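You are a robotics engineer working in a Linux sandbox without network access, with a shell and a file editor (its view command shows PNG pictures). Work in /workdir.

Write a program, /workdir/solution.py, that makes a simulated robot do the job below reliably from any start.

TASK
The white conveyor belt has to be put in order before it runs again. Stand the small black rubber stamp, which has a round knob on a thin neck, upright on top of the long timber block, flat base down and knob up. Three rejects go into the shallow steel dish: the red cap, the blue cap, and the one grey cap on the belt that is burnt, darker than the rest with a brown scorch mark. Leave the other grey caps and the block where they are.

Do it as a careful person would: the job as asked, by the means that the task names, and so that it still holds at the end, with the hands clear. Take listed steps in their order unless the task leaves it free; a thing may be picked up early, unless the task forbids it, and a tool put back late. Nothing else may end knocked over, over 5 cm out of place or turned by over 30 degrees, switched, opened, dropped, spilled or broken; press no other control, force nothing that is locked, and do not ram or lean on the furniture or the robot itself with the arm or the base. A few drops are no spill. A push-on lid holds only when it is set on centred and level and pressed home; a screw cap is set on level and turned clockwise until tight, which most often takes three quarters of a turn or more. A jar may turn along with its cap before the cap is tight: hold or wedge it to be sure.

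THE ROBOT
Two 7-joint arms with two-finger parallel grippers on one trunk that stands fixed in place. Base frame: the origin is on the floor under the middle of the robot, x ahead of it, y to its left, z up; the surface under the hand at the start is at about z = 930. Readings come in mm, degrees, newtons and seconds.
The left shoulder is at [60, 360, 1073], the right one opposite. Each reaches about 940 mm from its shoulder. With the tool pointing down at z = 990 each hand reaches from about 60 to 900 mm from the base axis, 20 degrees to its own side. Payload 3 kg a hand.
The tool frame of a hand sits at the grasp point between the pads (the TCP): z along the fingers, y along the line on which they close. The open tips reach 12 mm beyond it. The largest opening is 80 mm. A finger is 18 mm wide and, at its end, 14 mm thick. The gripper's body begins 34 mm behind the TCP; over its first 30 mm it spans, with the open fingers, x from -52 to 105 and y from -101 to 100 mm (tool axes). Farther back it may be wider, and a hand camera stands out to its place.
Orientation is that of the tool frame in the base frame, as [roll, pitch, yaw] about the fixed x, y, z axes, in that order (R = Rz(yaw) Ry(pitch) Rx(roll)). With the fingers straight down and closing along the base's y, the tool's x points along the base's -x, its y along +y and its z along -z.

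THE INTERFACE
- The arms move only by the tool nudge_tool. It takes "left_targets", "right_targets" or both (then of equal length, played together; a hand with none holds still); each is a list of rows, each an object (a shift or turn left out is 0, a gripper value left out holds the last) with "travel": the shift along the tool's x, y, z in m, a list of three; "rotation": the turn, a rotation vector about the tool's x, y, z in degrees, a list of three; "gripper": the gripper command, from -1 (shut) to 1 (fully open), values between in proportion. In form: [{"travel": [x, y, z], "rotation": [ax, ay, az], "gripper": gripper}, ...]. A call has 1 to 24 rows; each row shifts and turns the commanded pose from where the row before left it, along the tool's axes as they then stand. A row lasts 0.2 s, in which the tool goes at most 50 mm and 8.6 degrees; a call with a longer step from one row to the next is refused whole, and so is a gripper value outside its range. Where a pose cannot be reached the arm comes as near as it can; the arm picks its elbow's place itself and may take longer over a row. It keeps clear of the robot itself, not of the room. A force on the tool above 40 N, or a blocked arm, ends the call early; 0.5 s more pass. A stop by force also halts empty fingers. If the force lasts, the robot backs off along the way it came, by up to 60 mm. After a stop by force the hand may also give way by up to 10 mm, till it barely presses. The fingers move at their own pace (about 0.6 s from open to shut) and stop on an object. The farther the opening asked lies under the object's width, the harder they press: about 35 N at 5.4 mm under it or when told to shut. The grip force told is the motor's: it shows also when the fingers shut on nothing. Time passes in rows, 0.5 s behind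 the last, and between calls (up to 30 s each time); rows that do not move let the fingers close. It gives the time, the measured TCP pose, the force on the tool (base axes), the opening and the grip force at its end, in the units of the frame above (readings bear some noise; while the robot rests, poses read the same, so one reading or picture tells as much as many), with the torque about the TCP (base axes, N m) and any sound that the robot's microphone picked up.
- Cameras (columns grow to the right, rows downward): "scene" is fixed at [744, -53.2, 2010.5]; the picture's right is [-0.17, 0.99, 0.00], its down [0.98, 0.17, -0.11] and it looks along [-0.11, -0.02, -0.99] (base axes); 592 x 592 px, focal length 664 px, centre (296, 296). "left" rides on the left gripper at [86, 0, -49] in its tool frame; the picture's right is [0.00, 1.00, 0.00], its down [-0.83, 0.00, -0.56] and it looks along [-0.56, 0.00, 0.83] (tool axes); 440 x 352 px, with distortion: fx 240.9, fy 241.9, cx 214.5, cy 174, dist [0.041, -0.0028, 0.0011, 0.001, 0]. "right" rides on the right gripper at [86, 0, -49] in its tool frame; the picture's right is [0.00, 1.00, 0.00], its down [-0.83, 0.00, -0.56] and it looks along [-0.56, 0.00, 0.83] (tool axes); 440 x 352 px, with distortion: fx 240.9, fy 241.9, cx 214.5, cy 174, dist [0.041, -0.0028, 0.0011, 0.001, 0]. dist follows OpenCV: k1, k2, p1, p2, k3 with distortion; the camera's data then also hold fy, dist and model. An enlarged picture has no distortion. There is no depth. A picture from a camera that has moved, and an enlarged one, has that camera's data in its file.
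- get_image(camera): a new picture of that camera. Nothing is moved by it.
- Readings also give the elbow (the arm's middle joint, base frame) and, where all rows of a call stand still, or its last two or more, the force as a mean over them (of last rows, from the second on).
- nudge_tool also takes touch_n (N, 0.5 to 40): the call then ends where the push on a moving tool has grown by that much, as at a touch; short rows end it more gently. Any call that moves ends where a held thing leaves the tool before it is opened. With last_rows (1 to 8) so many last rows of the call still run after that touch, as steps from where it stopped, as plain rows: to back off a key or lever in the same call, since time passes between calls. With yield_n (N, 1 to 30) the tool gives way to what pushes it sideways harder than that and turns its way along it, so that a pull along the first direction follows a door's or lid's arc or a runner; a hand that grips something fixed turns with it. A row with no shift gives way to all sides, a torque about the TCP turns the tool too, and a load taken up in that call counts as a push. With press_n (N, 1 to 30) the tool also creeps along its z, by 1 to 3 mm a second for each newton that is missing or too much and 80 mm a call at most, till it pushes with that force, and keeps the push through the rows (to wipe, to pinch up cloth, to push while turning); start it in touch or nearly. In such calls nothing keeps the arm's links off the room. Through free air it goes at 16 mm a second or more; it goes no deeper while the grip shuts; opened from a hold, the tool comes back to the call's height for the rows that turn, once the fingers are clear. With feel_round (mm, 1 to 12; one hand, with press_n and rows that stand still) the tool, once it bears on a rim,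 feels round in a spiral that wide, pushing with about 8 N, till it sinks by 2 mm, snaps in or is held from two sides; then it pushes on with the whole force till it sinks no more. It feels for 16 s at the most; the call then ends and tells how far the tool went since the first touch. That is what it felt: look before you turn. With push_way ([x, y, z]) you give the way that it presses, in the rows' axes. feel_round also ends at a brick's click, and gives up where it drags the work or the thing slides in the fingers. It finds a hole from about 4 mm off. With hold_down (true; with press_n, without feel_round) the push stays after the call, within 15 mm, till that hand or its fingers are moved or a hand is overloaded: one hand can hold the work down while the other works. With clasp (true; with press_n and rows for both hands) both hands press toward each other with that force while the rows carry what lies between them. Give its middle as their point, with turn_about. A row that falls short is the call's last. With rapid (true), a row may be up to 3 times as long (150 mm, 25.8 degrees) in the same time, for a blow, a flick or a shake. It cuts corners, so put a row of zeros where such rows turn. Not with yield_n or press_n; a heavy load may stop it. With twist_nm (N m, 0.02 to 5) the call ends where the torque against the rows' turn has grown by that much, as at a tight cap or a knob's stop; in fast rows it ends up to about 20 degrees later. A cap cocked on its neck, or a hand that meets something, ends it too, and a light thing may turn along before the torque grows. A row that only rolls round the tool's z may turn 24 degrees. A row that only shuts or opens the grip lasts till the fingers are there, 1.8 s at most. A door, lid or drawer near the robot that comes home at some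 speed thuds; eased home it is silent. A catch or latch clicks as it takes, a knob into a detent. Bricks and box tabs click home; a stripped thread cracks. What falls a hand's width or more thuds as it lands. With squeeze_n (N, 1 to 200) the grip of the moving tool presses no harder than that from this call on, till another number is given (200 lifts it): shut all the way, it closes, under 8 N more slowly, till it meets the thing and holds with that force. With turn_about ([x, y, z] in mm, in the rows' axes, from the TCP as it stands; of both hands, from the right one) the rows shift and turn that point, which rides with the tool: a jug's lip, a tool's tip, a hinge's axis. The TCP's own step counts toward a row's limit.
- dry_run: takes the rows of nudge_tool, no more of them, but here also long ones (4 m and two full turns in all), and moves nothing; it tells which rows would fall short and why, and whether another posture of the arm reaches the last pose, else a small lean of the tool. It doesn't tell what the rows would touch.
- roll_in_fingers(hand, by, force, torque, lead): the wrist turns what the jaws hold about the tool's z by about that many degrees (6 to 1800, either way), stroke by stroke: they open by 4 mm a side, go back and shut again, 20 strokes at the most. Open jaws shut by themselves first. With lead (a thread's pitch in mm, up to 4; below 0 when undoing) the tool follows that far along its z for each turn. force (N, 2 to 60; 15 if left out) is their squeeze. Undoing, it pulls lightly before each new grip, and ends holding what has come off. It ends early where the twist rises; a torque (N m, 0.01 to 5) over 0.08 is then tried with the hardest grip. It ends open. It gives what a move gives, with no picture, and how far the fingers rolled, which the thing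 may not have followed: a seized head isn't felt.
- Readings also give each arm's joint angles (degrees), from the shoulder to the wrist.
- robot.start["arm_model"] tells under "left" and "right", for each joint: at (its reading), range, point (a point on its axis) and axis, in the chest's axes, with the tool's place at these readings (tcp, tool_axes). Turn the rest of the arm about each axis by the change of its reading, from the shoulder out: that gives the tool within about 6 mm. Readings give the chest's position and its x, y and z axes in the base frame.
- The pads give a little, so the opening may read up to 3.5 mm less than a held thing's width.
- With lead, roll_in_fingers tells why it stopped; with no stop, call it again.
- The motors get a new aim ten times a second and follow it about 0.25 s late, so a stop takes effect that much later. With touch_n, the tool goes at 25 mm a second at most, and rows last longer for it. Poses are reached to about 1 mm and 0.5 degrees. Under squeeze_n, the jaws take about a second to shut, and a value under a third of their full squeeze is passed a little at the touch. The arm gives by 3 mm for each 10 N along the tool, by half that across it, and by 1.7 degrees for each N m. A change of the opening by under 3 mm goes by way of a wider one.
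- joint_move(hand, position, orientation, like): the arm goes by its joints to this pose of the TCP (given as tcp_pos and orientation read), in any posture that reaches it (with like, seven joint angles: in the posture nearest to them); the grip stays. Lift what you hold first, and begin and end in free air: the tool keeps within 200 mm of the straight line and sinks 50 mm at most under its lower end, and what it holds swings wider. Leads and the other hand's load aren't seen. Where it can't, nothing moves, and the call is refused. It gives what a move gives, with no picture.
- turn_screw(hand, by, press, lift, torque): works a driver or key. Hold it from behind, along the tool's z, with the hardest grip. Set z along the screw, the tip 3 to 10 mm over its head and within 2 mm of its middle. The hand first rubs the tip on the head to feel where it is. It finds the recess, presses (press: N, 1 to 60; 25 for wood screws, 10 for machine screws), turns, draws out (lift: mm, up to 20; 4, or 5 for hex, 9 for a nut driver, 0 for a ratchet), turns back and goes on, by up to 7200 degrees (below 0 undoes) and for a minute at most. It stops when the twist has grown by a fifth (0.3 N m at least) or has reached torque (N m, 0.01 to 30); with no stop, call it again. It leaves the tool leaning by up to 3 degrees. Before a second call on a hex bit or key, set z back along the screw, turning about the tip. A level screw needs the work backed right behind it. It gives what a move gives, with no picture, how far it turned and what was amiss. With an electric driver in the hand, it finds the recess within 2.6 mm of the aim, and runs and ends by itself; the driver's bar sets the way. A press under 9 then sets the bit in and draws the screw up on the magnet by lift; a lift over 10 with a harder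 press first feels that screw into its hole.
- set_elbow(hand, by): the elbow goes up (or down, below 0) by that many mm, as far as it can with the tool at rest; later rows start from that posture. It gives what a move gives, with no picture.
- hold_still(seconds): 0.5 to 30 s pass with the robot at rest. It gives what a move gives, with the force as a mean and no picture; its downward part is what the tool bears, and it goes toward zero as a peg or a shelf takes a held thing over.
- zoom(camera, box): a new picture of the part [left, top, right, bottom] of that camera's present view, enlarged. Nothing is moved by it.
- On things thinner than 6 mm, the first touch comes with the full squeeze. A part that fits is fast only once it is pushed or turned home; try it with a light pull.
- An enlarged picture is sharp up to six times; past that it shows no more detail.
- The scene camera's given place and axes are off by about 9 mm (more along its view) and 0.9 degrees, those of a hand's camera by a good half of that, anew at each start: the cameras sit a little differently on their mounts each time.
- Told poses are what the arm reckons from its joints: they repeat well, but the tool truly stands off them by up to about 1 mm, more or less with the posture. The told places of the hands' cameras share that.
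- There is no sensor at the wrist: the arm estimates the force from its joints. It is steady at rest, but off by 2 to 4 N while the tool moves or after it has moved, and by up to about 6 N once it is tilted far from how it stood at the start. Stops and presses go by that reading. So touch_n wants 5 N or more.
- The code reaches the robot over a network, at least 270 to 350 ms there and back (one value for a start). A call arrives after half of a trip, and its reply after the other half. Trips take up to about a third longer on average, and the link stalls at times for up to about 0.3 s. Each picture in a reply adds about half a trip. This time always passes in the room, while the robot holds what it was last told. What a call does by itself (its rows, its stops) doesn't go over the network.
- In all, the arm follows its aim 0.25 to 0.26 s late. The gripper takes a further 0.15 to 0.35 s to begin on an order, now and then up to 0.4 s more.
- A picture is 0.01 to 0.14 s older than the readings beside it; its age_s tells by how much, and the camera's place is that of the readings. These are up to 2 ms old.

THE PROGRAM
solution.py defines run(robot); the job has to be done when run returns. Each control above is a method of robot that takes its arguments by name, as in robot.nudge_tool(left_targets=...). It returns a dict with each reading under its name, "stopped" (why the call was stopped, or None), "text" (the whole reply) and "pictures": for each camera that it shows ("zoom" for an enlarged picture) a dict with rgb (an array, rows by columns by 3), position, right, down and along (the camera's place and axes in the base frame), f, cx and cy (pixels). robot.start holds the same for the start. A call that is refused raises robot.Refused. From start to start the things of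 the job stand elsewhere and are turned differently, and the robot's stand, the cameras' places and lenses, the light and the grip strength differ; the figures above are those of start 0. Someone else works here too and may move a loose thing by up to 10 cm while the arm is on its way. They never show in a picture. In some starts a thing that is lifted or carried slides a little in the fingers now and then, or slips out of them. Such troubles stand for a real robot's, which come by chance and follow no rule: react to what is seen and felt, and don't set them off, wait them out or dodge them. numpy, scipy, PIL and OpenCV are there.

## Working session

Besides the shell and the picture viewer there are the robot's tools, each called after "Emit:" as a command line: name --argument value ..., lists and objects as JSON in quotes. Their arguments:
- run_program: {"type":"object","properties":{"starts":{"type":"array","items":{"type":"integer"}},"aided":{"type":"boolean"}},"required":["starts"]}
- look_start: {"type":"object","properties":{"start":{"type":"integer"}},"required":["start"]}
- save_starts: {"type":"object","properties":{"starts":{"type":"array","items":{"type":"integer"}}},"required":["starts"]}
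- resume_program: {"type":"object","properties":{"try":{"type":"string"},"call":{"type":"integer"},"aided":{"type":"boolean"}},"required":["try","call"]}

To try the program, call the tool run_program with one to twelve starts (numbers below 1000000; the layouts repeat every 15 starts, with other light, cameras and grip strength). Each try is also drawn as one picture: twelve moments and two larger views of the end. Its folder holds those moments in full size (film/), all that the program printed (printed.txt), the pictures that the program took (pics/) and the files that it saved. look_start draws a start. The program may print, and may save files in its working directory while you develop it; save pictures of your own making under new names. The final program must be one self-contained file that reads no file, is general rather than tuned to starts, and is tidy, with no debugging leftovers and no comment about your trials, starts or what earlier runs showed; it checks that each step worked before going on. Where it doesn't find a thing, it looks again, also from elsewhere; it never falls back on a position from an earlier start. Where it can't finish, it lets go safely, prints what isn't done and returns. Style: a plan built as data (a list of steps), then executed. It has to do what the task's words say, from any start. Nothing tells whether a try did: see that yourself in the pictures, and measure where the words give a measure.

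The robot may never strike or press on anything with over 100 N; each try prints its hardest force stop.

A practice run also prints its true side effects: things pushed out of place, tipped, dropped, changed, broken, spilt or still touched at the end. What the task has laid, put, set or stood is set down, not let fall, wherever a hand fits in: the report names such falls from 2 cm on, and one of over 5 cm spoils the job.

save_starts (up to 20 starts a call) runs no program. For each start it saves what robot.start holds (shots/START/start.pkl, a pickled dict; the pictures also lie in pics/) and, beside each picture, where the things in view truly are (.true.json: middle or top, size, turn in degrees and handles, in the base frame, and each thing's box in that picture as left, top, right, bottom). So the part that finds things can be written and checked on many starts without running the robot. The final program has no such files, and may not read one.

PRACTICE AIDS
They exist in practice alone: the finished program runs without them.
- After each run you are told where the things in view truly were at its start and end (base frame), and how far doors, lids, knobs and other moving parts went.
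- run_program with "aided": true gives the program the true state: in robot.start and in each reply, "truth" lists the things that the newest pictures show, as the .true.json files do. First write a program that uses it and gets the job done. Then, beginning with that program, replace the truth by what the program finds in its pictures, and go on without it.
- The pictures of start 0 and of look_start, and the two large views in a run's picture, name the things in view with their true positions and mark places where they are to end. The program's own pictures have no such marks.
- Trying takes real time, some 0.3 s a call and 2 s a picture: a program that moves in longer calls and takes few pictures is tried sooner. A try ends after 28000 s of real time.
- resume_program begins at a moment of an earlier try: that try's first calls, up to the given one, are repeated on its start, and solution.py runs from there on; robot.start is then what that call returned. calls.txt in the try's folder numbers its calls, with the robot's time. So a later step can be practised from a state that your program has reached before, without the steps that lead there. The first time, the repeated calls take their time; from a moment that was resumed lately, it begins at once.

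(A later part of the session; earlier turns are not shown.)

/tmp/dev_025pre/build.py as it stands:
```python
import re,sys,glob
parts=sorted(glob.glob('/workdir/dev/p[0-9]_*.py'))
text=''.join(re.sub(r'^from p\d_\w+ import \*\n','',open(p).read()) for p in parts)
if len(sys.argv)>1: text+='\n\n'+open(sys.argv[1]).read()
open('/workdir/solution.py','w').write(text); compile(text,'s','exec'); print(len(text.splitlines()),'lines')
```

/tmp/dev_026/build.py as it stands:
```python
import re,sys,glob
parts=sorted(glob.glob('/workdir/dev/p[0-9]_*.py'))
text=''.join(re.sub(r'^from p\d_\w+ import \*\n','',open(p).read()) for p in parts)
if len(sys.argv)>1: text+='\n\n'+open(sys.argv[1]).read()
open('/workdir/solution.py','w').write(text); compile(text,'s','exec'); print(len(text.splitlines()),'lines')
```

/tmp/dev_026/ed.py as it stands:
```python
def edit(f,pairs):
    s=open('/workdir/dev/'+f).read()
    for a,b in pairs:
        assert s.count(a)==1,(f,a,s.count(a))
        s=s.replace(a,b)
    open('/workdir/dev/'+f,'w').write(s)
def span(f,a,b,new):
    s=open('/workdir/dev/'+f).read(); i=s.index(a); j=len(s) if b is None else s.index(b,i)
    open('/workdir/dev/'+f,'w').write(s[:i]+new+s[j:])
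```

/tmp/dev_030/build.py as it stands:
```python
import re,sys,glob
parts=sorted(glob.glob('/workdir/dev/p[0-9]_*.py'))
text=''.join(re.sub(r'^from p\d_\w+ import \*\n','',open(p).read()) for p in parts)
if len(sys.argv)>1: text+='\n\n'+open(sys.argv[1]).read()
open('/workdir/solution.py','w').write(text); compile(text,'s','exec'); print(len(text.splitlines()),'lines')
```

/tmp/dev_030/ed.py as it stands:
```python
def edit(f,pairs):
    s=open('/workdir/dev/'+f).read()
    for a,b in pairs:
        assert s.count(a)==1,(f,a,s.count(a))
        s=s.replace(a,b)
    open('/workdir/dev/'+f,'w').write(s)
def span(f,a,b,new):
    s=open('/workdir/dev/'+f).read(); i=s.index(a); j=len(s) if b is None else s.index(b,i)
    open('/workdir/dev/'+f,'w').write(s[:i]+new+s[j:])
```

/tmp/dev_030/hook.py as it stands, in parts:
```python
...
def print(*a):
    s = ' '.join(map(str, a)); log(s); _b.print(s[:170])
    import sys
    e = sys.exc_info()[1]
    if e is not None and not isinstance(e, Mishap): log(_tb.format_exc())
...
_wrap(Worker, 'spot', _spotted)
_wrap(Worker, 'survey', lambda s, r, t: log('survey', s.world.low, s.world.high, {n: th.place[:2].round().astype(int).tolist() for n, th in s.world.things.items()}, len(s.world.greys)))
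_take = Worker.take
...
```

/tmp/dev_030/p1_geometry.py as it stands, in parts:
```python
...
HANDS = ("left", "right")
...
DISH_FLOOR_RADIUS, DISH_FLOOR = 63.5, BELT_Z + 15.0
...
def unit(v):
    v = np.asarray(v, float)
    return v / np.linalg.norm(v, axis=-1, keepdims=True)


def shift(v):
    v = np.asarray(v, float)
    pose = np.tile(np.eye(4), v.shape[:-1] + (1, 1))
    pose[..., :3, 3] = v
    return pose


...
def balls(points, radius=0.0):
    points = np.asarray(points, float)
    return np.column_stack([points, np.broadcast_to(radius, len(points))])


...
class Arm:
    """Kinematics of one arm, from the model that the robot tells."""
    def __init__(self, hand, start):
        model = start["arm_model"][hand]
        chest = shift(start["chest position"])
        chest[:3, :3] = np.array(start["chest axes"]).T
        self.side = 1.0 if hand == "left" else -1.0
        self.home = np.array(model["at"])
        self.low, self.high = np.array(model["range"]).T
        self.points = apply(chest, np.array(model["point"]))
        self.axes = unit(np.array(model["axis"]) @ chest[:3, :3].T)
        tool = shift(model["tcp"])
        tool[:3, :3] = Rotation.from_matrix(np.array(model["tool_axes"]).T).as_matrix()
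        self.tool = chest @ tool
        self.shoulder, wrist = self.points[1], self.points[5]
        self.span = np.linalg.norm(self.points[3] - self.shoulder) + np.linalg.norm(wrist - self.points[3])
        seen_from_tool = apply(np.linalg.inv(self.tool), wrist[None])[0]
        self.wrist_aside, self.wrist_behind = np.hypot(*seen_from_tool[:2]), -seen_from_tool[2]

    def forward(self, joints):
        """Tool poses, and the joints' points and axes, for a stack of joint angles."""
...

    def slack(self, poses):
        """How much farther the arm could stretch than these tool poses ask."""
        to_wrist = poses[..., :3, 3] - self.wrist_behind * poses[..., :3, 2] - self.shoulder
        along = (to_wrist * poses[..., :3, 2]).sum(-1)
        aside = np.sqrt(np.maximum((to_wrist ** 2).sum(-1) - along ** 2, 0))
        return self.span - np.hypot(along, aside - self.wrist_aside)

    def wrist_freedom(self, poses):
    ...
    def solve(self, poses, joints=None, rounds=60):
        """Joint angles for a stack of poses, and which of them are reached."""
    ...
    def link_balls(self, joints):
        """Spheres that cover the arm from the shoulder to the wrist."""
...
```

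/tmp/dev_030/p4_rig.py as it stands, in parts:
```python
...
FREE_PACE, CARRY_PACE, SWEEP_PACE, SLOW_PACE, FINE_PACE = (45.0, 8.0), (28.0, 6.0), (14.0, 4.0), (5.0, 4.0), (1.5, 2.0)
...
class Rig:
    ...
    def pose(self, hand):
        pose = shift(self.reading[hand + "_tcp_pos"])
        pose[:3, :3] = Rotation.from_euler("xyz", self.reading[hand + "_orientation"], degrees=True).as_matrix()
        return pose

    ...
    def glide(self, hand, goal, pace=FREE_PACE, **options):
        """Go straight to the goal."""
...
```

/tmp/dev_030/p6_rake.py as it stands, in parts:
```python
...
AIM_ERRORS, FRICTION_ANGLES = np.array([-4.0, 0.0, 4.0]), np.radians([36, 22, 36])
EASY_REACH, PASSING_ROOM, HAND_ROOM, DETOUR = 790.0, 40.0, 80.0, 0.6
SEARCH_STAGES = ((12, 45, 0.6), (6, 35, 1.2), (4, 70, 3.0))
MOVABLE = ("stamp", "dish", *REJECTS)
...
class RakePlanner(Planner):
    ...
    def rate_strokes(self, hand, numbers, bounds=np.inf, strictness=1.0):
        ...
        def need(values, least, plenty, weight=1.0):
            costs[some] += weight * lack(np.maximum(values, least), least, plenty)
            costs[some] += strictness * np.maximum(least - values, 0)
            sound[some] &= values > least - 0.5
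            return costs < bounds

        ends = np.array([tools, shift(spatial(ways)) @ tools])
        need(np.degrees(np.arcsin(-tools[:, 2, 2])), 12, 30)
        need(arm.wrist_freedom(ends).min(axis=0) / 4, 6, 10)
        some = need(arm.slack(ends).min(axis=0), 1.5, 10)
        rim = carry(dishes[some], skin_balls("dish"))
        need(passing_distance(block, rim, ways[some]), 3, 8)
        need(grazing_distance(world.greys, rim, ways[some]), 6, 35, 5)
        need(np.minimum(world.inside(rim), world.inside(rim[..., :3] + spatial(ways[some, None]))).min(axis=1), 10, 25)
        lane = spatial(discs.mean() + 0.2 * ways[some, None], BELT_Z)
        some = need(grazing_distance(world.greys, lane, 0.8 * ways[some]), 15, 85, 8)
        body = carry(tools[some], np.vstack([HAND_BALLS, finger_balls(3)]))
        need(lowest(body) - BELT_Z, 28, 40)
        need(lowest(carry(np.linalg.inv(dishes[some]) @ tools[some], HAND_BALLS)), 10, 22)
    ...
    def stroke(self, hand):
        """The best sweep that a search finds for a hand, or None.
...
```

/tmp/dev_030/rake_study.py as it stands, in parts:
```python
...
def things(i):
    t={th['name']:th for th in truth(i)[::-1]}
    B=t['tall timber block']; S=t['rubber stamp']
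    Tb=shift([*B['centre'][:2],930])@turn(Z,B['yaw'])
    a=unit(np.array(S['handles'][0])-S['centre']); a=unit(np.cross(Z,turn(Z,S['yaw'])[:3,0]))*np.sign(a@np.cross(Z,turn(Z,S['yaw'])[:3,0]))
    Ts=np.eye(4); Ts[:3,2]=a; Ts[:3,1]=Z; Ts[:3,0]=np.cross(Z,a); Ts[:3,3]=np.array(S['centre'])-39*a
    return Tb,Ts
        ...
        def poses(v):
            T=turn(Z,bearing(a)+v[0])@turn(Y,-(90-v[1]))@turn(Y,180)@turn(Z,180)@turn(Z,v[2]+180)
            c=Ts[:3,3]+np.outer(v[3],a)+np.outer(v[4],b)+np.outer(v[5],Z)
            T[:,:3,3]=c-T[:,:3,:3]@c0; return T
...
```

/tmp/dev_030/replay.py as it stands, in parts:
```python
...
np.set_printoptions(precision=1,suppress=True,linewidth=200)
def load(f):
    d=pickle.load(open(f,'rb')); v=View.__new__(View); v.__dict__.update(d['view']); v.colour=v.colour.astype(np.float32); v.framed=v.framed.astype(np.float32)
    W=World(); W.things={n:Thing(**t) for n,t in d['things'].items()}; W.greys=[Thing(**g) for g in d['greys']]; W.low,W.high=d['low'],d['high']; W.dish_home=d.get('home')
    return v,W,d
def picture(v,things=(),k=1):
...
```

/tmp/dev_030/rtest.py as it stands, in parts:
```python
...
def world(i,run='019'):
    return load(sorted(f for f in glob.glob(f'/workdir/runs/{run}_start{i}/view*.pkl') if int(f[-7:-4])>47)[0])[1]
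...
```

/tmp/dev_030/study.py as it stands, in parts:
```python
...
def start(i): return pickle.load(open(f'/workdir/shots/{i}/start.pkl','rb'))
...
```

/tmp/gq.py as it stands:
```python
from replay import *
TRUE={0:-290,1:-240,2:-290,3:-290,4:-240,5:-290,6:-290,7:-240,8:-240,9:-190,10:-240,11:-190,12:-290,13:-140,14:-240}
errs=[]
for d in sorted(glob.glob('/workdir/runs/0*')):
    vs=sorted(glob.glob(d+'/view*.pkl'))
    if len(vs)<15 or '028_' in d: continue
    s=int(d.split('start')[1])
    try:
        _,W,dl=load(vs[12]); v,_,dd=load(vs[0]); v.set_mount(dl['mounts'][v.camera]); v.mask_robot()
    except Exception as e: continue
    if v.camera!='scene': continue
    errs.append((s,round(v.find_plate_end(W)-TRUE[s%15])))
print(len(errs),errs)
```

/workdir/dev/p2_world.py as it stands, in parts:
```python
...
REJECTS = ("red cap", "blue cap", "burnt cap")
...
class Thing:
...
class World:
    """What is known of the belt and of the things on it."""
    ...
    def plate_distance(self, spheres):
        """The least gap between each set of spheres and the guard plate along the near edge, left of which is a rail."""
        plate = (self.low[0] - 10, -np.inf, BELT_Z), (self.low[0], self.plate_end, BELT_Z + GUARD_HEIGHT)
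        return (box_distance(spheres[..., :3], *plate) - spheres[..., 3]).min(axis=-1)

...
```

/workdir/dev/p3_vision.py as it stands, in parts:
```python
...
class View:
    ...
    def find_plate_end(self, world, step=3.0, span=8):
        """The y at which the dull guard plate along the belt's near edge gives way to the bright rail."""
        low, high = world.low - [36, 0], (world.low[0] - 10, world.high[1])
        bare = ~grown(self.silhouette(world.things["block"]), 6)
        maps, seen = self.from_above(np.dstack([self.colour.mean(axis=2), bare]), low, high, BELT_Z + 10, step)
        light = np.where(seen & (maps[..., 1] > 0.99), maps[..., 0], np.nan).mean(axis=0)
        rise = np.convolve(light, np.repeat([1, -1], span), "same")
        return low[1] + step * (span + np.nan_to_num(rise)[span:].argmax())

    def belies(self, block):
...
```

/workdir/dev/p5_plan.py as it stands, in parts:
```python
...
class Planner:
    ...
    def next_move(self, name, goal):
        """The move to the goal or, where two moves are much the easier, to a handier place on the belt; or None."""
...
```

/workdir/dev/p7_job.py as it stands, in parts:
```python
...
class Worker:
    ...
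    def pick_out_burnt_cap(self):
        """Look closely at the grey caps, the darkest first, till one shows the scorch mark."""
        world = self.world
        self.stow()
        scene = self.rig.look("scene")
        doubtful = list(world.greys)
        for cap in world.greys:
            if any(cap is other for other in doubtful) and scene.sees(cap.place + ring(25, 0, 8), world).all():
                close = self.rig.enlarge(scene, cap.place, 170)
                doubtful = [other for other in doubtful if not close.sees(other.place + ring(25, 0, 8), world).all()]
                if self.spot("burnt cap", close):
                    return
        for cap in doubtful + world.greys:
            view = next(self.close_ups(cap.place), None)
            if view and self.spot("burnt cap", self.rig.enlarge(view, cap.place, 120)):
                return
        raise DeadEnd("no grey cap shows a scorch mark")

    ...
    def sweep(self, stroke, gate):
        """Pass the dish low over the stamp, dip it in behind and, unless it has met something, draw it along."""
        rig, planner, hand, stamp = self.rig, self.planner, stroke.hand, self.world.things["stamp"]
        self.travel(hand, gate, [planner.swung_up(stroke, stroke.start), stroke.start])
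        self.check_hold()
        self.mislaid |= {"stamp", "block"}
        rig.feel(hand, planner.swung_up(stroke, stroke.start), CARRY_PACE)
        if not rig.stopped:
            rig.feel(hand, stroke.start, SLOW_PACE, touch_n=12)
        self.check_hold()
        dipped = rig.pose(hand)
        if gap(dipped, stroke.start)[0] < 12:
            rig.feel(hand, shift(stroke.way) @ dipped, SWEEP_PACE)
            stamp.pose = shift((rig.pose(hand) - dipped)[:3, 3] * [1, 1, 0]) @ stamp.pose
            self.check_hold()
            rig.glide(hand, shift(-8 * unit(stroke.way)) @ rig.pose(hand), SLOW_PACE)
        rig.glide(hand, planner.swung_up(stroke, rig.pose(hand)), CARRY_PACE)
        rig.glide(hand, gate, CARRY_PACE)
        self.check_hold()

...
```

```bash
cd /workdir/dev; python3 - <<'E'
from ed import *
edit('p3_vision.py',[
("""        low, high = world.low - [36, 0], (world.low[0] - 10, world.high[1])
""","""        low, high = world.low - [36, 0], (world.low[0] - 10, world.high[1] - 250)
"""),
("""        rise = np.convolve(light, np.repeat([1, -1], span), "same")
        return low[1] + step * (span + np.nan_to_num(rise)[span:].argmax())
""","""        rise = np.convolve(light, np.repeat([1, -1], span), "valid")
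        return low[1] + step * (span + np.nan_to_num(rise).argmax())
""")])
edit('replay.py',[("W.dish_home=d.get('home')","W.dish_home=d.get('home')\n    if '_start' in f: W.plate_end=PLATE[int(f.split('_start')[1].split('/')[0])%15]"),
("def load(f):","PLATE={0:-290,1:-240,2:-290,3:-290,4:-240,5:-290,6:-290,7:-240,8:-240,9:-190,10:-240,11:-190,12:-290,13:-140,14:-240}\ndef load(f):")])
E
./py /tmp/gq.py | python3 -c "
import sys,re; s=sys.stdin.read(); e=[int(x) for x in re.findall(r', (-?\d+)\)',s)]; print(len(e),min(e),max(e))"
cat > /tmp/lk2.py <<'E'
from replay import *
st=pickle.load(open(sorted(glob.glob('/workdir/shots/*/start.pkl'))[0],'rb'))
arms={h:Arm(h,st) for h in HANDS}
rows=[];srows=[]
for d in sorted(glob.glob('/workdir/runs/0*')):
    try: tr=pickle.load(open(d+'/trace.pkl','rb'))
    except Exception: continue
    vs=sorted(glob.glob(d+'/view*.pkl'))
    if len(vs)<13: continue
    _,W,dd=load(vs[12])
    for h in HANDS:
        J=np.array([r[h+'_joint angles'] for n,nm,r in tr])
        L=arms[h].link_balls(J); c=W.plate_distance(L)
        for i in np.argsort(c)[:3]:
            if c[i]<22: rows.append((c[i],d.split('/')[-1],h,tr[i][0],np.array(tr[i][2][h+'_tcp_pos']).round(),np.array(tr[i][2][h+'_elbow']).round(),(tr[i][2]['stopped'] or '')[20:70]))
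    for f in glob.glob(d+'/stroke*.pkl'):
        s=pickle.load(open(f,'rb')); a=arms[s['hand']]
        j,ok=a.solve(np.array([s['start'],shift(s['way'])@s['start']])); srows.append((W.plate_distance(a.link_balls(j)).min(),f[14:],s['hand'],round(float(a.slack(s['start'])))))
for r in sorted(rows,key=lambda r:r[0])[:40]: print('%.0f'%r[0],*r[1:])
print(len(srows))
for r in sorted(srows,key=lambda r:r[0])[:14]: print('%.0f'%r[0],*r[1:])
E
./py /tmp/lk2.py
```

```text
96 -2 5
-12 030_start190 right 137 [ 969. -127. 1082.] [ 375. -283. 1112.] 
-11 030_start190 right 165 [ 969. -127. 1073.] [ 375. -285. 1112.] ght hand): the arm was blocked (forearm on somethi
-9 030_start190 right 138 [ 968. -127. 1080.] [ 375. -284. 1115.] ght hand): the arm was blocked (forearm on somethi
-3 019_start40 right 143 [ 920.  -38. 1048.] [ 372. -300. 1149.] 
-0 020_start65 right 101 [ 887.   26. 1212.] [ 369. -303. 1162.] ght hand): the arm was blocked (forearm on somethi
2 025_start137 right 93 [ 547. -423.  964.] [ 130. -364. 1392.] 
3 025_start137 right 94 [ 547. -423.  965.] [ 131. -364. 1392.] 
5 025_start137 right 110 [ 548. -407.  966.] [ 131. -361. 1392.] 
6 030_start184 right 162 [ 598. -428.  960.] [ 161. -366. 1384.] 
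6 030_start184 right 161 [ 598. -428.  960.] [ 161. -366. 1384.] ight hand): the force on the tool changed by as mu
7 027_start169 right 187 [ 598. -427.  961.] [ 161. -366. 1384.] 
7 027_start169 right 186 [ 598. -427.  961.] [ 161. -366. 1384.] ght hand): the force on the tool changed by as muc
7 019_start40 right 145 [ 791.  -92. 1047.] [ 354. -473. 1159.] ght hand): the arm was blocked; the commanded pose
7 019_start35 right 129 [927. -81. 955.] [ 366. -261. 1129.] 
9 019_start35 right 128 [927. -81. 955.] [ 366. -260. 1130.] 
10 019_start34 right 87 [ 612. -472.  961.] [ 190. -391. 1371.] 
10 024_start115 right 181 [ 869.   34. 1084.] [ 369. -312. 1169.] 
10 024_start115 right 180 [ 869.   34. 1084.] [ 369. -312. 1169.] ght hand): the force on the tool changed by as muc
10 020_start50 right 193 [ 742. -153. 1075.] [ 311. -504. 1225.] 
10 027_start169 right 64 [ 610.  -13. 1083.] [ 252. -317. 1334.] 
11 019_start34 right 86 [ 611. -472.  961.] [ 189. -391. 1371.] ght hand): the force on the tool changed by as muc
11 019_start40 right 146 [ 798.  -89. 1050.] [ 355. -465. 1166.] 
11 024_start106 right 199 [ 658. -235.  966.] [ 201. -318. 1365.] ght hand): the force on the tool changed by as muc
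11 019_start34 right 64 [ 609.  -14. 1084.] [ 261. -353. 1331.] ght hand): the force on the tool changed by as muc
13 024_start109 right 64 [ 609.  -12. 1092.] [ 258. -354. 1332.] ght hand): the force on the tool changed by as muc
13 024_start109 right 65 [ 609.  -12. 1092.] [ 258. -354. 1332.] 
13 024_start109 right 63 [ 609.  -12. 1092.] [ 258. -354. 1332.] 
13 026_start151 right 158 [ 657. -236.  966.] [ 201. -320. 1365.] ght hand): the force on the tool changed by as muc
14 023_start46 left 76 [ 658. -160.  970.] [ 241.  127. 1213.] 
14 023_start46 left 75 [ 658. -159.  970.] [ 241.  127. 1213.] 
14 024_start115 right 179 [ 869.   34. 1091.] [ 367. -312. 1172.] 
14 020_start50 right 194 [ 749. -150. 1075.] [ 314. -497. 1225.] 
14 030_start185 left 74 [ 586. -305.  964.] [ 227.  112. 1204.] 
15 030_start184 right 160 [ 598. -428.  969.] [ 155. -367. 1385.] 
15 030_start185 left 56 [ 586. -304.  964.] [ 227.  113. 1205.] 
16 026_start151 left 75 [ 660. -158.  967.] [ 240.  128. 1215.] 
16 025_start142 right 140 [ 653. -379.  960.] [ 202. -372. 1367.] 
16 025_start142 right 139 [ 653. -379.  960.] [ 202. -372. 1367.] ight hand): the force on the tool changed by as mu
16 023_start35 left 72 [ 582. -304.  970.] [ 224.  113. 1210.] 
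16 026_start151 left 76 [ 660. -160.  969.] [ 239.  128. 1217.] 
111
-32 020_start65/stroke096.pkl right 15
-14 030_start190/stroke162.pkl right 3
-10 030_start190/stroke107.pkl right 4
-9 030_start190/stroke134.pkl right 4
27 025_start145/stroke130.pkl right 14
32 020_start95/stroke204.pkl right 12
33 024_start115/stroke140.pkl right 16
34 030_start181/stroke193.pkl right 10
34 023_start46/stroke141.pkl right 21
37 026_start160/stroke152.pkl right 7
37 023_start40/stroke144.pkl right 17
37 020_start85/stroke200.pkl right 16
39 026_start160/stroke213.pkl right 10
44 020_start50/stroke183.pkl right 45
```

```bash
cd /workdir/dev; cat psim.py | head -60; cat > /tmp/rk.py <<'E'
from replay import *
import sys
st=pickle.load(open(sorted(glob.glob('/workdir/shots/*/start.pkl'))[0],'rb'))
arms={h:Arm(h,st) for h in HANDS}
for f in sys.argv[1:]:
    f='/workdir/runs/'+f; d=f.rsplit('/',1)[0]
    _,W,dd=load(sorted(glob.glob(d+'/view*.pkl'))[18])
    s=pickle.load(open(f,'rb')); W.things={n:Thing(**t) for n,t in s['things'].items()}
    if W.dish_home is None: W.dish_home=W.things['dish'].pose
    W.greys=[g for g in W.greys]
    P=RakePlanner(arms,W)
    for h in ('right','right','right','left'):
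        t=time.time(); r=P.stroke(h)
        if r:
            j,ok=arms[h].solve(np.array([r.start,r.end])); print(f[14:],h,r.way.round(),'cost %.1f slack %.0f plate %s'%(r.cost,arms[h].slack(r.start),W.plate_distance(arms[h].link_balls(j)).round()),'%.0fs'%(time.time()-t),flush=True)
        else: print(f[14:],h,None,flush=True)
E
export OMP_NUM_THREADS=1; (./py /tmp/rk.py 030_start190/stroke107.pkl > /tmp/a.txt 2>&1 &  ./py /tmp/rk.py 020_start65/stroke096.pkl > /tmp/b.txt 2>&1; wait); cat /tmp/a.txt /tmp/b.txt
```

```text
from top import *
RAYS = np.exp(2j * np.pi * np.arange(24) / 24)
DISCS = np.array([(x, z, r) for x, z, r in [(-28, 3, 3), (28, 3, 3), (-28, 17, 3), (28, 17, 3), (-21, 10, 10), (-10, 10, 10), (0, 10, 10), (10, 10, 10), (21, 10, 10), (0, 48, 5), (0, 63, 12)]], float)
RINGS = np.array([(0, 45), (5.5, 55.5), (11, 66), (26, 70), (42, 75)])
def blade(tilt, height, cut):
    """support of the part under cut; frame: dish origin, real axis along the horizontal part of the dish's axis"""
    s, c = np.sin(np.radians(tilt))[:, None], np.cos(np.radians(tilt))[:, None]
    z, r = RINGS.T
    lows = z * c - r * s
    room = cut - height[:, None] - (lows - lows.min(axis=1, keepdims=True))
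    half = np.arccos(np.clip(1 - room / (r * s + 1e-6), -1, 1))
    phi = half[..., None] * np.linspace(-1, 1, 9)
    pts = (z * s)[..., None] + r[:, None] * (np.cos(phi) * c[..., None] + 1j * np.sin(phi))
    sup = (pts[..., None] * RAYS.conj()).real.max(axis=2)
    return np.where(room[..., None] >= 0, sup, -999).max(axis=1)
def push(discs, radii, centre, support, ways, mu, gyr, steps=80, it=2):
    each = np.arange(len(ways)); step = ways / steps; cone = np.arctan(mu); way = ways / np.abs(ways)
    for _ in range(steps):
        discs, centre = discs - step[:, None], centre - step
        for _ in range(it):
            d = (discs[..., None] * RAYS.conj()).real - support[:, None]
            gaps = d.max(axis=2) - radii; j = gaps.argmin(axis=1); depth = np.maximum(-gaps[each, j], 0)
            n = RAYS[d[each, j].argmax(axis=1)]
            arm = 1j * (discs[each, j] - radii[j] * n - centre) / gyr
            f = way - arm * (arm.conj() * way).real / (1 + np.abs(arm) ** 2)
            f = n * np.exp(1j * np.clip(np.angle(f / n), -cone, cone))
            spin = (arm.conj() * f).real
            size = depth / np.maximum(((f + arm * spin) / n).real, 0.4)
            moved = centre + size * f
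            discs, centre = moved[:, None] + (discs - centre[:, None]) * np.exp(1j * size * spin / gyr)[:, None], moved
    return discs + ways[:, None]
if __name__ == '__main__':
    S = [s for s in pickle.load(open('/tmp/strokes.pkl', 'rb')) if s['W'].things['stamp'].rest == 'lying' and s['name'] not in ('_start95/102', '_start85/200')]
    D = np.array([s['a'] @ s['hold'] for s in S]); tilt = np.degrees(np.arccos(D[:, 2, 2])); fr = planar(D[:, :3, 2]); fr /= np.abs(fr); o = planar(D[:, :3, 3])
    low = np.array([apply(d, SHAPES['dish'][0])[:, 2].min() - 930 for d in D])
    P3 = np.c_[DISCS[:, 0], 0 * DISCS[:, 0], DISCS[:, 1]]
    B = np.array([planar(apply(s['W'].things['stamp'].pose, P3)) for s in S]); A = np.array([planar(apply(s['after'], P3)) for s in S])
    ways = np.array([planar((s['b'] - s['a'])[:3, 3]) for s in S])
    def sim(mu, gyr, cz, cut, dz, du, kr=12, **k):
        rad = DISCS[:, 2].copy(); rad[-1] = kr
        b = (B - o[:, None]) / fr[:, None] + du; c = b[:, 6] + (b[:, -1] - b[:, 6]) * (cz - 10) / 53
        return (push(b, rad, c, blade(tilt, low + dz, cut), ways / fr, mu, gyr, **k) - du) * fr[:, None] + o[:, None]
    def err(R): return np.minimum(np.abs(R - A)[:, 6], np.abs(R - A)[:, 6]) * 0.5 + 0.5 * np.minimum(np.abs(R - A)[:, -1], np.abs(R - A)[:, -1])
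    res = []
    for p in product([0.4, 0.6, 0.8, 1.2], [30, 38, 48], [10, 15, 20], [26, 30, 34], [0], [0, 3], [9, 13]):
        e = err(sim(*p)); res.append((np.mean(np.minimum(e, 80)), np.median(e), p))
    res.sort()
    for r in res[:8]: print('%.1f %.1f' % r[:2], r[2])
    for k in range(7): print([(v, round(float(np.mean([r[0] for r in res if r[2][k] == v])), 1)) for v in sorted({r[2][k] for r in res})])
    R = sim(*res[0][2]); print(np.round(err(R)))
    print(np.round(np.abs(A - B)[:, 6])); print(np.round(np.abs(R - B)[:, 6]))
030_start190/stroke107.pkl right None
030_start190/stroke107.pkl right [-21. -46.   0.] cost 14.6 slack 9 plate [27. 75.] 19s
030_start190/stroke107.pkl right None
030_start190/stroke107.pkl left [-17. -47.   0.] cost 14.7 slack 16 plate [290. 248.] 17s
020_start65/stroke096.pkl right [-245.   27.    0.] cost 2.1 slack 14 plate [ 44. 110.] 15s
020_start65/stroke096.pkl right [-250.    5.    0.] cost 2.2 slack 9 plate [10. 83.] 11s
020_start65/stroke096.pkl right [-250.    8.    0.] cost 2.2 slack 13 plate [21. 84.] 12s
020_start65/stroke096.pkl left [-115. -218.    0.] cost 2.1 slack 8 plate [398. 216.] 14s
```

```bash
cd /workdir/dev; python3 - <<'E'
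from ed import *
edit('p1_geometry.py',[
("""        self.span = np.linalg.norm(self.points[3] - self.shoulder) + np.linalg.norm(wrist - self.points[3])
""","""        self.upper_arm, self.forearm = np.linalg.norm(self.points[3] - [self.shoulder, wrist], axis=1)
"""),
("""    def slack(self, poses):
        \"\"\"How much farther the arm could stretch than these tool poses ask.\"\"\"
        to_wrist = poses[..., :3, 3] - self.wrist_behind * poses[..., :3, 2] - self.shoulder
        along = (to_wrist * poses[..., :3, 2]).sum(-1)
        aside = np.sqrt(np.maximum((to_wrist ** 2).sum(-1) - along ** 2, 0))
        return self.span - np.hypot(along, aside - self.wrist_aside)
""","""    def stretch(self, poses):
        \"\"\"The shortest way from the shoulder to the wrist that these tool poses allow.\"\"\"
        fingers = poses[..., :3, 2]
        way = poses[..., :3, 3] - self.wrist_behind * fingers - self.shoulder
        return way - self.wrist_aside * unit(np.cross(fingers, np.cross(way, fingers)) + 1e-9)

    def slack(self, poses):
        \"\"\"How much farther the arm could stretch than these tool poses ask.\"\"\"
        return self.upper_arm + self.forearm - np.linalg.norm(self.stretch(poses), axis=-1)

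    def elbow(self, poses):
        \"\"\"About where the raised elbow stands when the arm stretches out to these tool poses.\"\"\"
        way = self.stretch(poses)
        length = np.linalg.norm(way, axis=-1, keepdims=True)
        along = (length ** 2 + self.upper_arm ** 2 - self.forearm ** 2) / (2 * length)
        rise = np.sqrt(np.maximum(self.upper_arm ** 2 - along ** 2, 0))
        return self.shoulder + along * unit(way) + rise * unit(np.cross(way, np.cross(Z, way)))
""")])
edit('p6_rake.py',[
("""        some = need(arm.slack(ends).min(axis=0), 1.5, 10)
""","""        need(world.plate_distance(balls(arm.elbow(tools), ELBOW_RADIUS)[:, None]), 0, 20)
        some = need(arm.slack(ends).min(axis=0), 1.5, 10)
"""),
("EASY_REACH, PASSING_ROOM, HAND_ROOM, DETOUR = 790.0, 40.0, 80.0, 0.6\n","EASY_REACH, PASSING_ROOM, HAND_ROOM, DETOUR, ELBOW_RADIUS = 790.0, 40.0, 80.0, 0.6, 80.0\n")])
E
grep -n "\.span" p*.py
cat > /tmp/el.py <<'E'
from replay import *
st=pickle.load(open(sorted(glob.glob('/workdir/shots/*/start.pkl'))[0],'rb'))
arms={h:Arm(h,st) for h in HANDS}
R=[]
for f in sorted(glob.glob('/workdir/runs/*/stroke*.pkl')):
    s=pickle.load(open(f,'rb')); a=arms[s['hand']]
    d=f.rsplit('/',1)[0]; W=World(); dd=pickle.load(open(sorted(glob.glob(d+'/view*.pkl'))[13],'rb')); W.low,W.high=dd['low'],dd['high']; W.plate_end=PLATE[int(d.split('start')[1])%15]
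    j,ok=a.solve(s['start'][None]); e=a.elbow(s['start'][None])
    R.append((W.plate_distance(a.link_balls(j))[0],W.plate_distance(balls(e,80)[:,None])[0],(e[0]-a.forward(j)[1][0,3]).round(),f[14:],s['hand'],float(a.slack(s['start']))))
for r in sorted(R,key=lambda r:r[0])[:16]: print('%.0f %.0f'%r[:2],*r[2:5],'%.1f'%r[5])
E
./py /tmp/el.py
export OMP_NUM_THREADS=1; (./py /tmp/rk.py 030_start190/stroke107.pkl > /tmp/a.txt 2>&1 &  ./py /tmp/rk.py 020_start65/stroke096.pkl > /tmp/b.txt 2>&1; wait); cat /tmp/a.txt /tmp/b.txt
```

```text
-32 31 [-24.  59.  42.] 020_start65/stroke096.pkl right 15.4
-14 -29 [ 0. -3.  5.] 030_start190/stroke162.pkl right 2.9
-10 -24 [ 1. -4.  4.] 030_start190/stroke107.pkl right 3.6
-9 -22 [ 1. -4.  4.] 030_start190/stroke134.pkl right 3.7
27 19 [  5. -22.   4.] 025_start145/stroke130.pkl right 14.1
32 29 [  4. -10.   1.] 020_start95/stroke204.pkl right 11.8
33 25 [ 1. -2.  0.] 024_start115/stroke140.pkl right 16.3
34 47 [-5. 13.  3.] 030_start181/stroke193.pkl right 9.9
37 24 [ 3. -7.  1.] 026_start160/stroke152.pkl right 6.8
37 30 [  5. -20.   3.] 023_start40/stroke144.pkl right 17.0
37 19 [  4. -13.   2.] 020_start85/stroke200.pkl right 16.1
39 12 [ 10. -25.   8.] 026_start160/stroke213.pkl right 10.4
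44 74 [-15.  41.  10.] 020_start50/stroke183.pkl right 44.6
44 38 [  5. -12.   2.] 020_start95/stroke295.pkl right 15.6
46 33 [  5. -19.   2.] 020_start70/stroke095.pkl right 26.1
49 38 [ 1. -4.  0.] 025_start137/stroke095.pkl right 13.7
030_start190/stroke107.pkl right [-226.  -29.    0.] cost 8.3 slack 12 plate [15. 67.] 23s
030_start190/stroke107.pkl right [-227.  -28.    0.] cost 8.6 slack 11 plate [16. 65.] 12s
030_start190/stroke107.pkl right [-206.  -27.    0.] cost 9.8 slack 11 plate [12. 68.] 15s
030_start190/stroke107.pkl left [-17. -47.   0.] cost 14.7 slack 16 plate [290. 248.] 17s
020_start65/stroke096.pkl right [-244.   18.    0.] cost 1.9 slack 14 plate [34. 91.] 18s
020_start65/stroke096.pkl right [-249.    8.    0.] cost 2.3 slack 14 plate [38. 91.] 16s
020_start65/stroke096.pkl right [-242.   18.    0.] cost 1.8 slack 15 plate [36. 90.] 15s
020_start65/stroke096.pkl left [-115. -218.    0.] cost 2.1 slack 8 plate [398. 216.] 15s
```

```bash
cd /workdir/dev; python3 - <<'E'
from ed import *
edit('p7_job.py',[
("""            rig.glide(hand, shift(-8 * unit(stroke.way)) @ rig.pose(hand), SLOW_PACE)
""","""            rig.glide(hand, shift(-8 * unit(stroke.way)) @ rig.pose(hand), SLOW_PACE)
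        else:
            planner.hindered[hand].append(stroke.start)
""")])
E
cat > /tmp/pl.py <<'E'
from replay import *
import sys
st=pickle.load(open(sorted(glob.glob('/workdir/shots/*/start.pkl'))[0],'rb'))
arms={h:Arm(h,st) for h in HANDS}
seen={}
for d in sorted(glob.glob('/workdir/runs/02[6-9]*')+glob.glob('/workdir/runs/030*')):
    if len(glob.glob(d+'/view*.pkl'))>15 and '028_' not in d: seen[int(d.split('start')[1])%15]=d
for k in sorted(seen)[int(sys.argv[1])::2]:
    for f in sorted(glob.glob(seen[k]+'/view*.pkl'))[11:]:
        _,W,dd=load(f)
        if 'burnt cap' in W.things: break
    P=RakePlanner(arms,W); true=W.plate_end; out=[]
    for name,goal in [('stamp','block')]+[(n,'dish') for n in REJECTS]:
        o=[]
        for pe in (-2000,true):
            W.plate_end=pe; m=P.next_move(name,goal); o.append('%s%s %.1f'%(m.hand[0],m.goal[:2],m.cost) if m else '-')
        out.append(name[:5]+' '+' > '.join(o))
        if m and goal=='dish' and m.goal=='dish': W.things[name]=replace(W.things[name],pose=m.rest,floor=DISH_FLOOR)
    print(k,' | '.join(out),flush=True)
E
export OMP_NUM_THREADS=1; (./py /tmp/pl.py 0 > /tmp/a.txt 2>&1 &  ./py /tmp/pl.py 1 > /tmp/b.txt 2>&1; wait); cat /tmp/a.txt /tmp/b.txt | sort -n
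```

```text
                      ~~~~~~~~~~~^^^^^^^^^^^
                  ~~~~~~~~~~^^^^^^^^^^^^
            ~~~~~~~~~~~~~~~~~^^^^^^
    W.plate_end=pe; m=P.next_move(name,goal); o.append('%s%s %.1f'%(m.hand[0],m.goal[:2],m.cost) if m else '-')
    direct = self.move(name, goal)
    rests, best = self.rests(name, goal), None
    thing = self.world.things[name]
  File "/tmp/pl.py", line 16, in <module>
  File "/workdir/dev/p5_plan.py", line 213, in rests
  File "/workdir/dev/p5_plan.py", line 226, in move
  File "/workdir/dev/p5_plan.py", line 237, in next_move
0 stamp lbl 0.9 > lbl 0.9 | red c rdi 1.1 > rdi 1.1 | blue  rdi 1.3 > rdi 1.3 | burnt rdi 1.1 > rdi 1.1
KeyError: 'burnt cap'
Traceback (most recent call last):
1 stamp - > - | red c rdi 1.4 > rdi 1.4 | blue  rdi 1.1 > rdi 1.1 | burnt rdi 3.0 > rdi 3.0
2 stamp rbl 6.4 > rbl 6.4 | red c rdi 8.2 > rdi 8.2 | blue  rdi 4.1 > rdi 4.1 | burnt rdi 2.2 > rdi 2.3
3 stamp rbl 0.5 > rbl 0.5 | red c rdi 0.8 > rdi 0.8 | blue  rdi 0.8 > rdi 0.8 | burnt rdi 1.6 > rdi 1.6
4 stamp rbl 5.8 > rbl 5.8 | red c - > - | blue  lbe 1.4 > lbe 1.4 | burnt rdi 1.8 > rdi 1.8
5 stamp - > - | red c rdi 0.7 > rdi 0.7 | blue  rdi 0.8 > rdi 0.8 | burnt rdi 1.6 > rdi 1.6
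6 stamp lbl 0.9 > lbl 0.9 | red c rdi 0.7 > rdi 0.7 | blue  lbe 5.1 > lbe 5.1 | burnt rdi 3.9 > rdi 3.9
7 stamp lbl 0.9 > lbl 0.9 | red c rdi 0.8 > rdi 0.8 | blue  rdi 1.5 > rdi 1.5 | burnt rdi 2.7 > rdi 2.7
8 stamp lbl 1.6 > lbl 1.6 | red c rdi 0.7 > rdi 0.7 | blue  lbe 2.7 > lbe 2.7 | burnt rdi 1.6 > rdi 1.6
9 stamp lbl 2.3 > lbl 2.3 | red c rdi 0.8 > rdi 0.8 | blue  rdi 0.8 > rdi 0.8 | burnt rdi 1.0 > rdi 1.0
10 stamp - > - | red c rdi 0.7 > rdi 0.7 | blue  ldi 2.0 > ldi 2.0 | burnt rdi 1.2 > rdi 1.2
11 stamp lbl 1.2 > lbl 1.2 | red c ldi 1.1 > ldi 1.1 | blue  ldi 3.9 > ldi 3.9 | burnt rdi 2.1 > rdi 2.1
13 stamp - > - | red c ldi 0.7 > ldi 0.7 | blue  ldi 0.7 > ldi 0.7 | burnt rdi 2.3 > rdi 2.3
```

```bash
cd /workdir/dev; sed -i "s/log('survey', s.world.low, s.world.high,/log('survey', s.world.low, s.world.high, s.world.plate_end,/" hook.py; python3 build.py hook.py; awk 'length>120' p[0-9]_*.py
```

```text
2092 lines
        """The least gap between each set of spheres and the guard plate along the near edge, left of which is a rail."""
```

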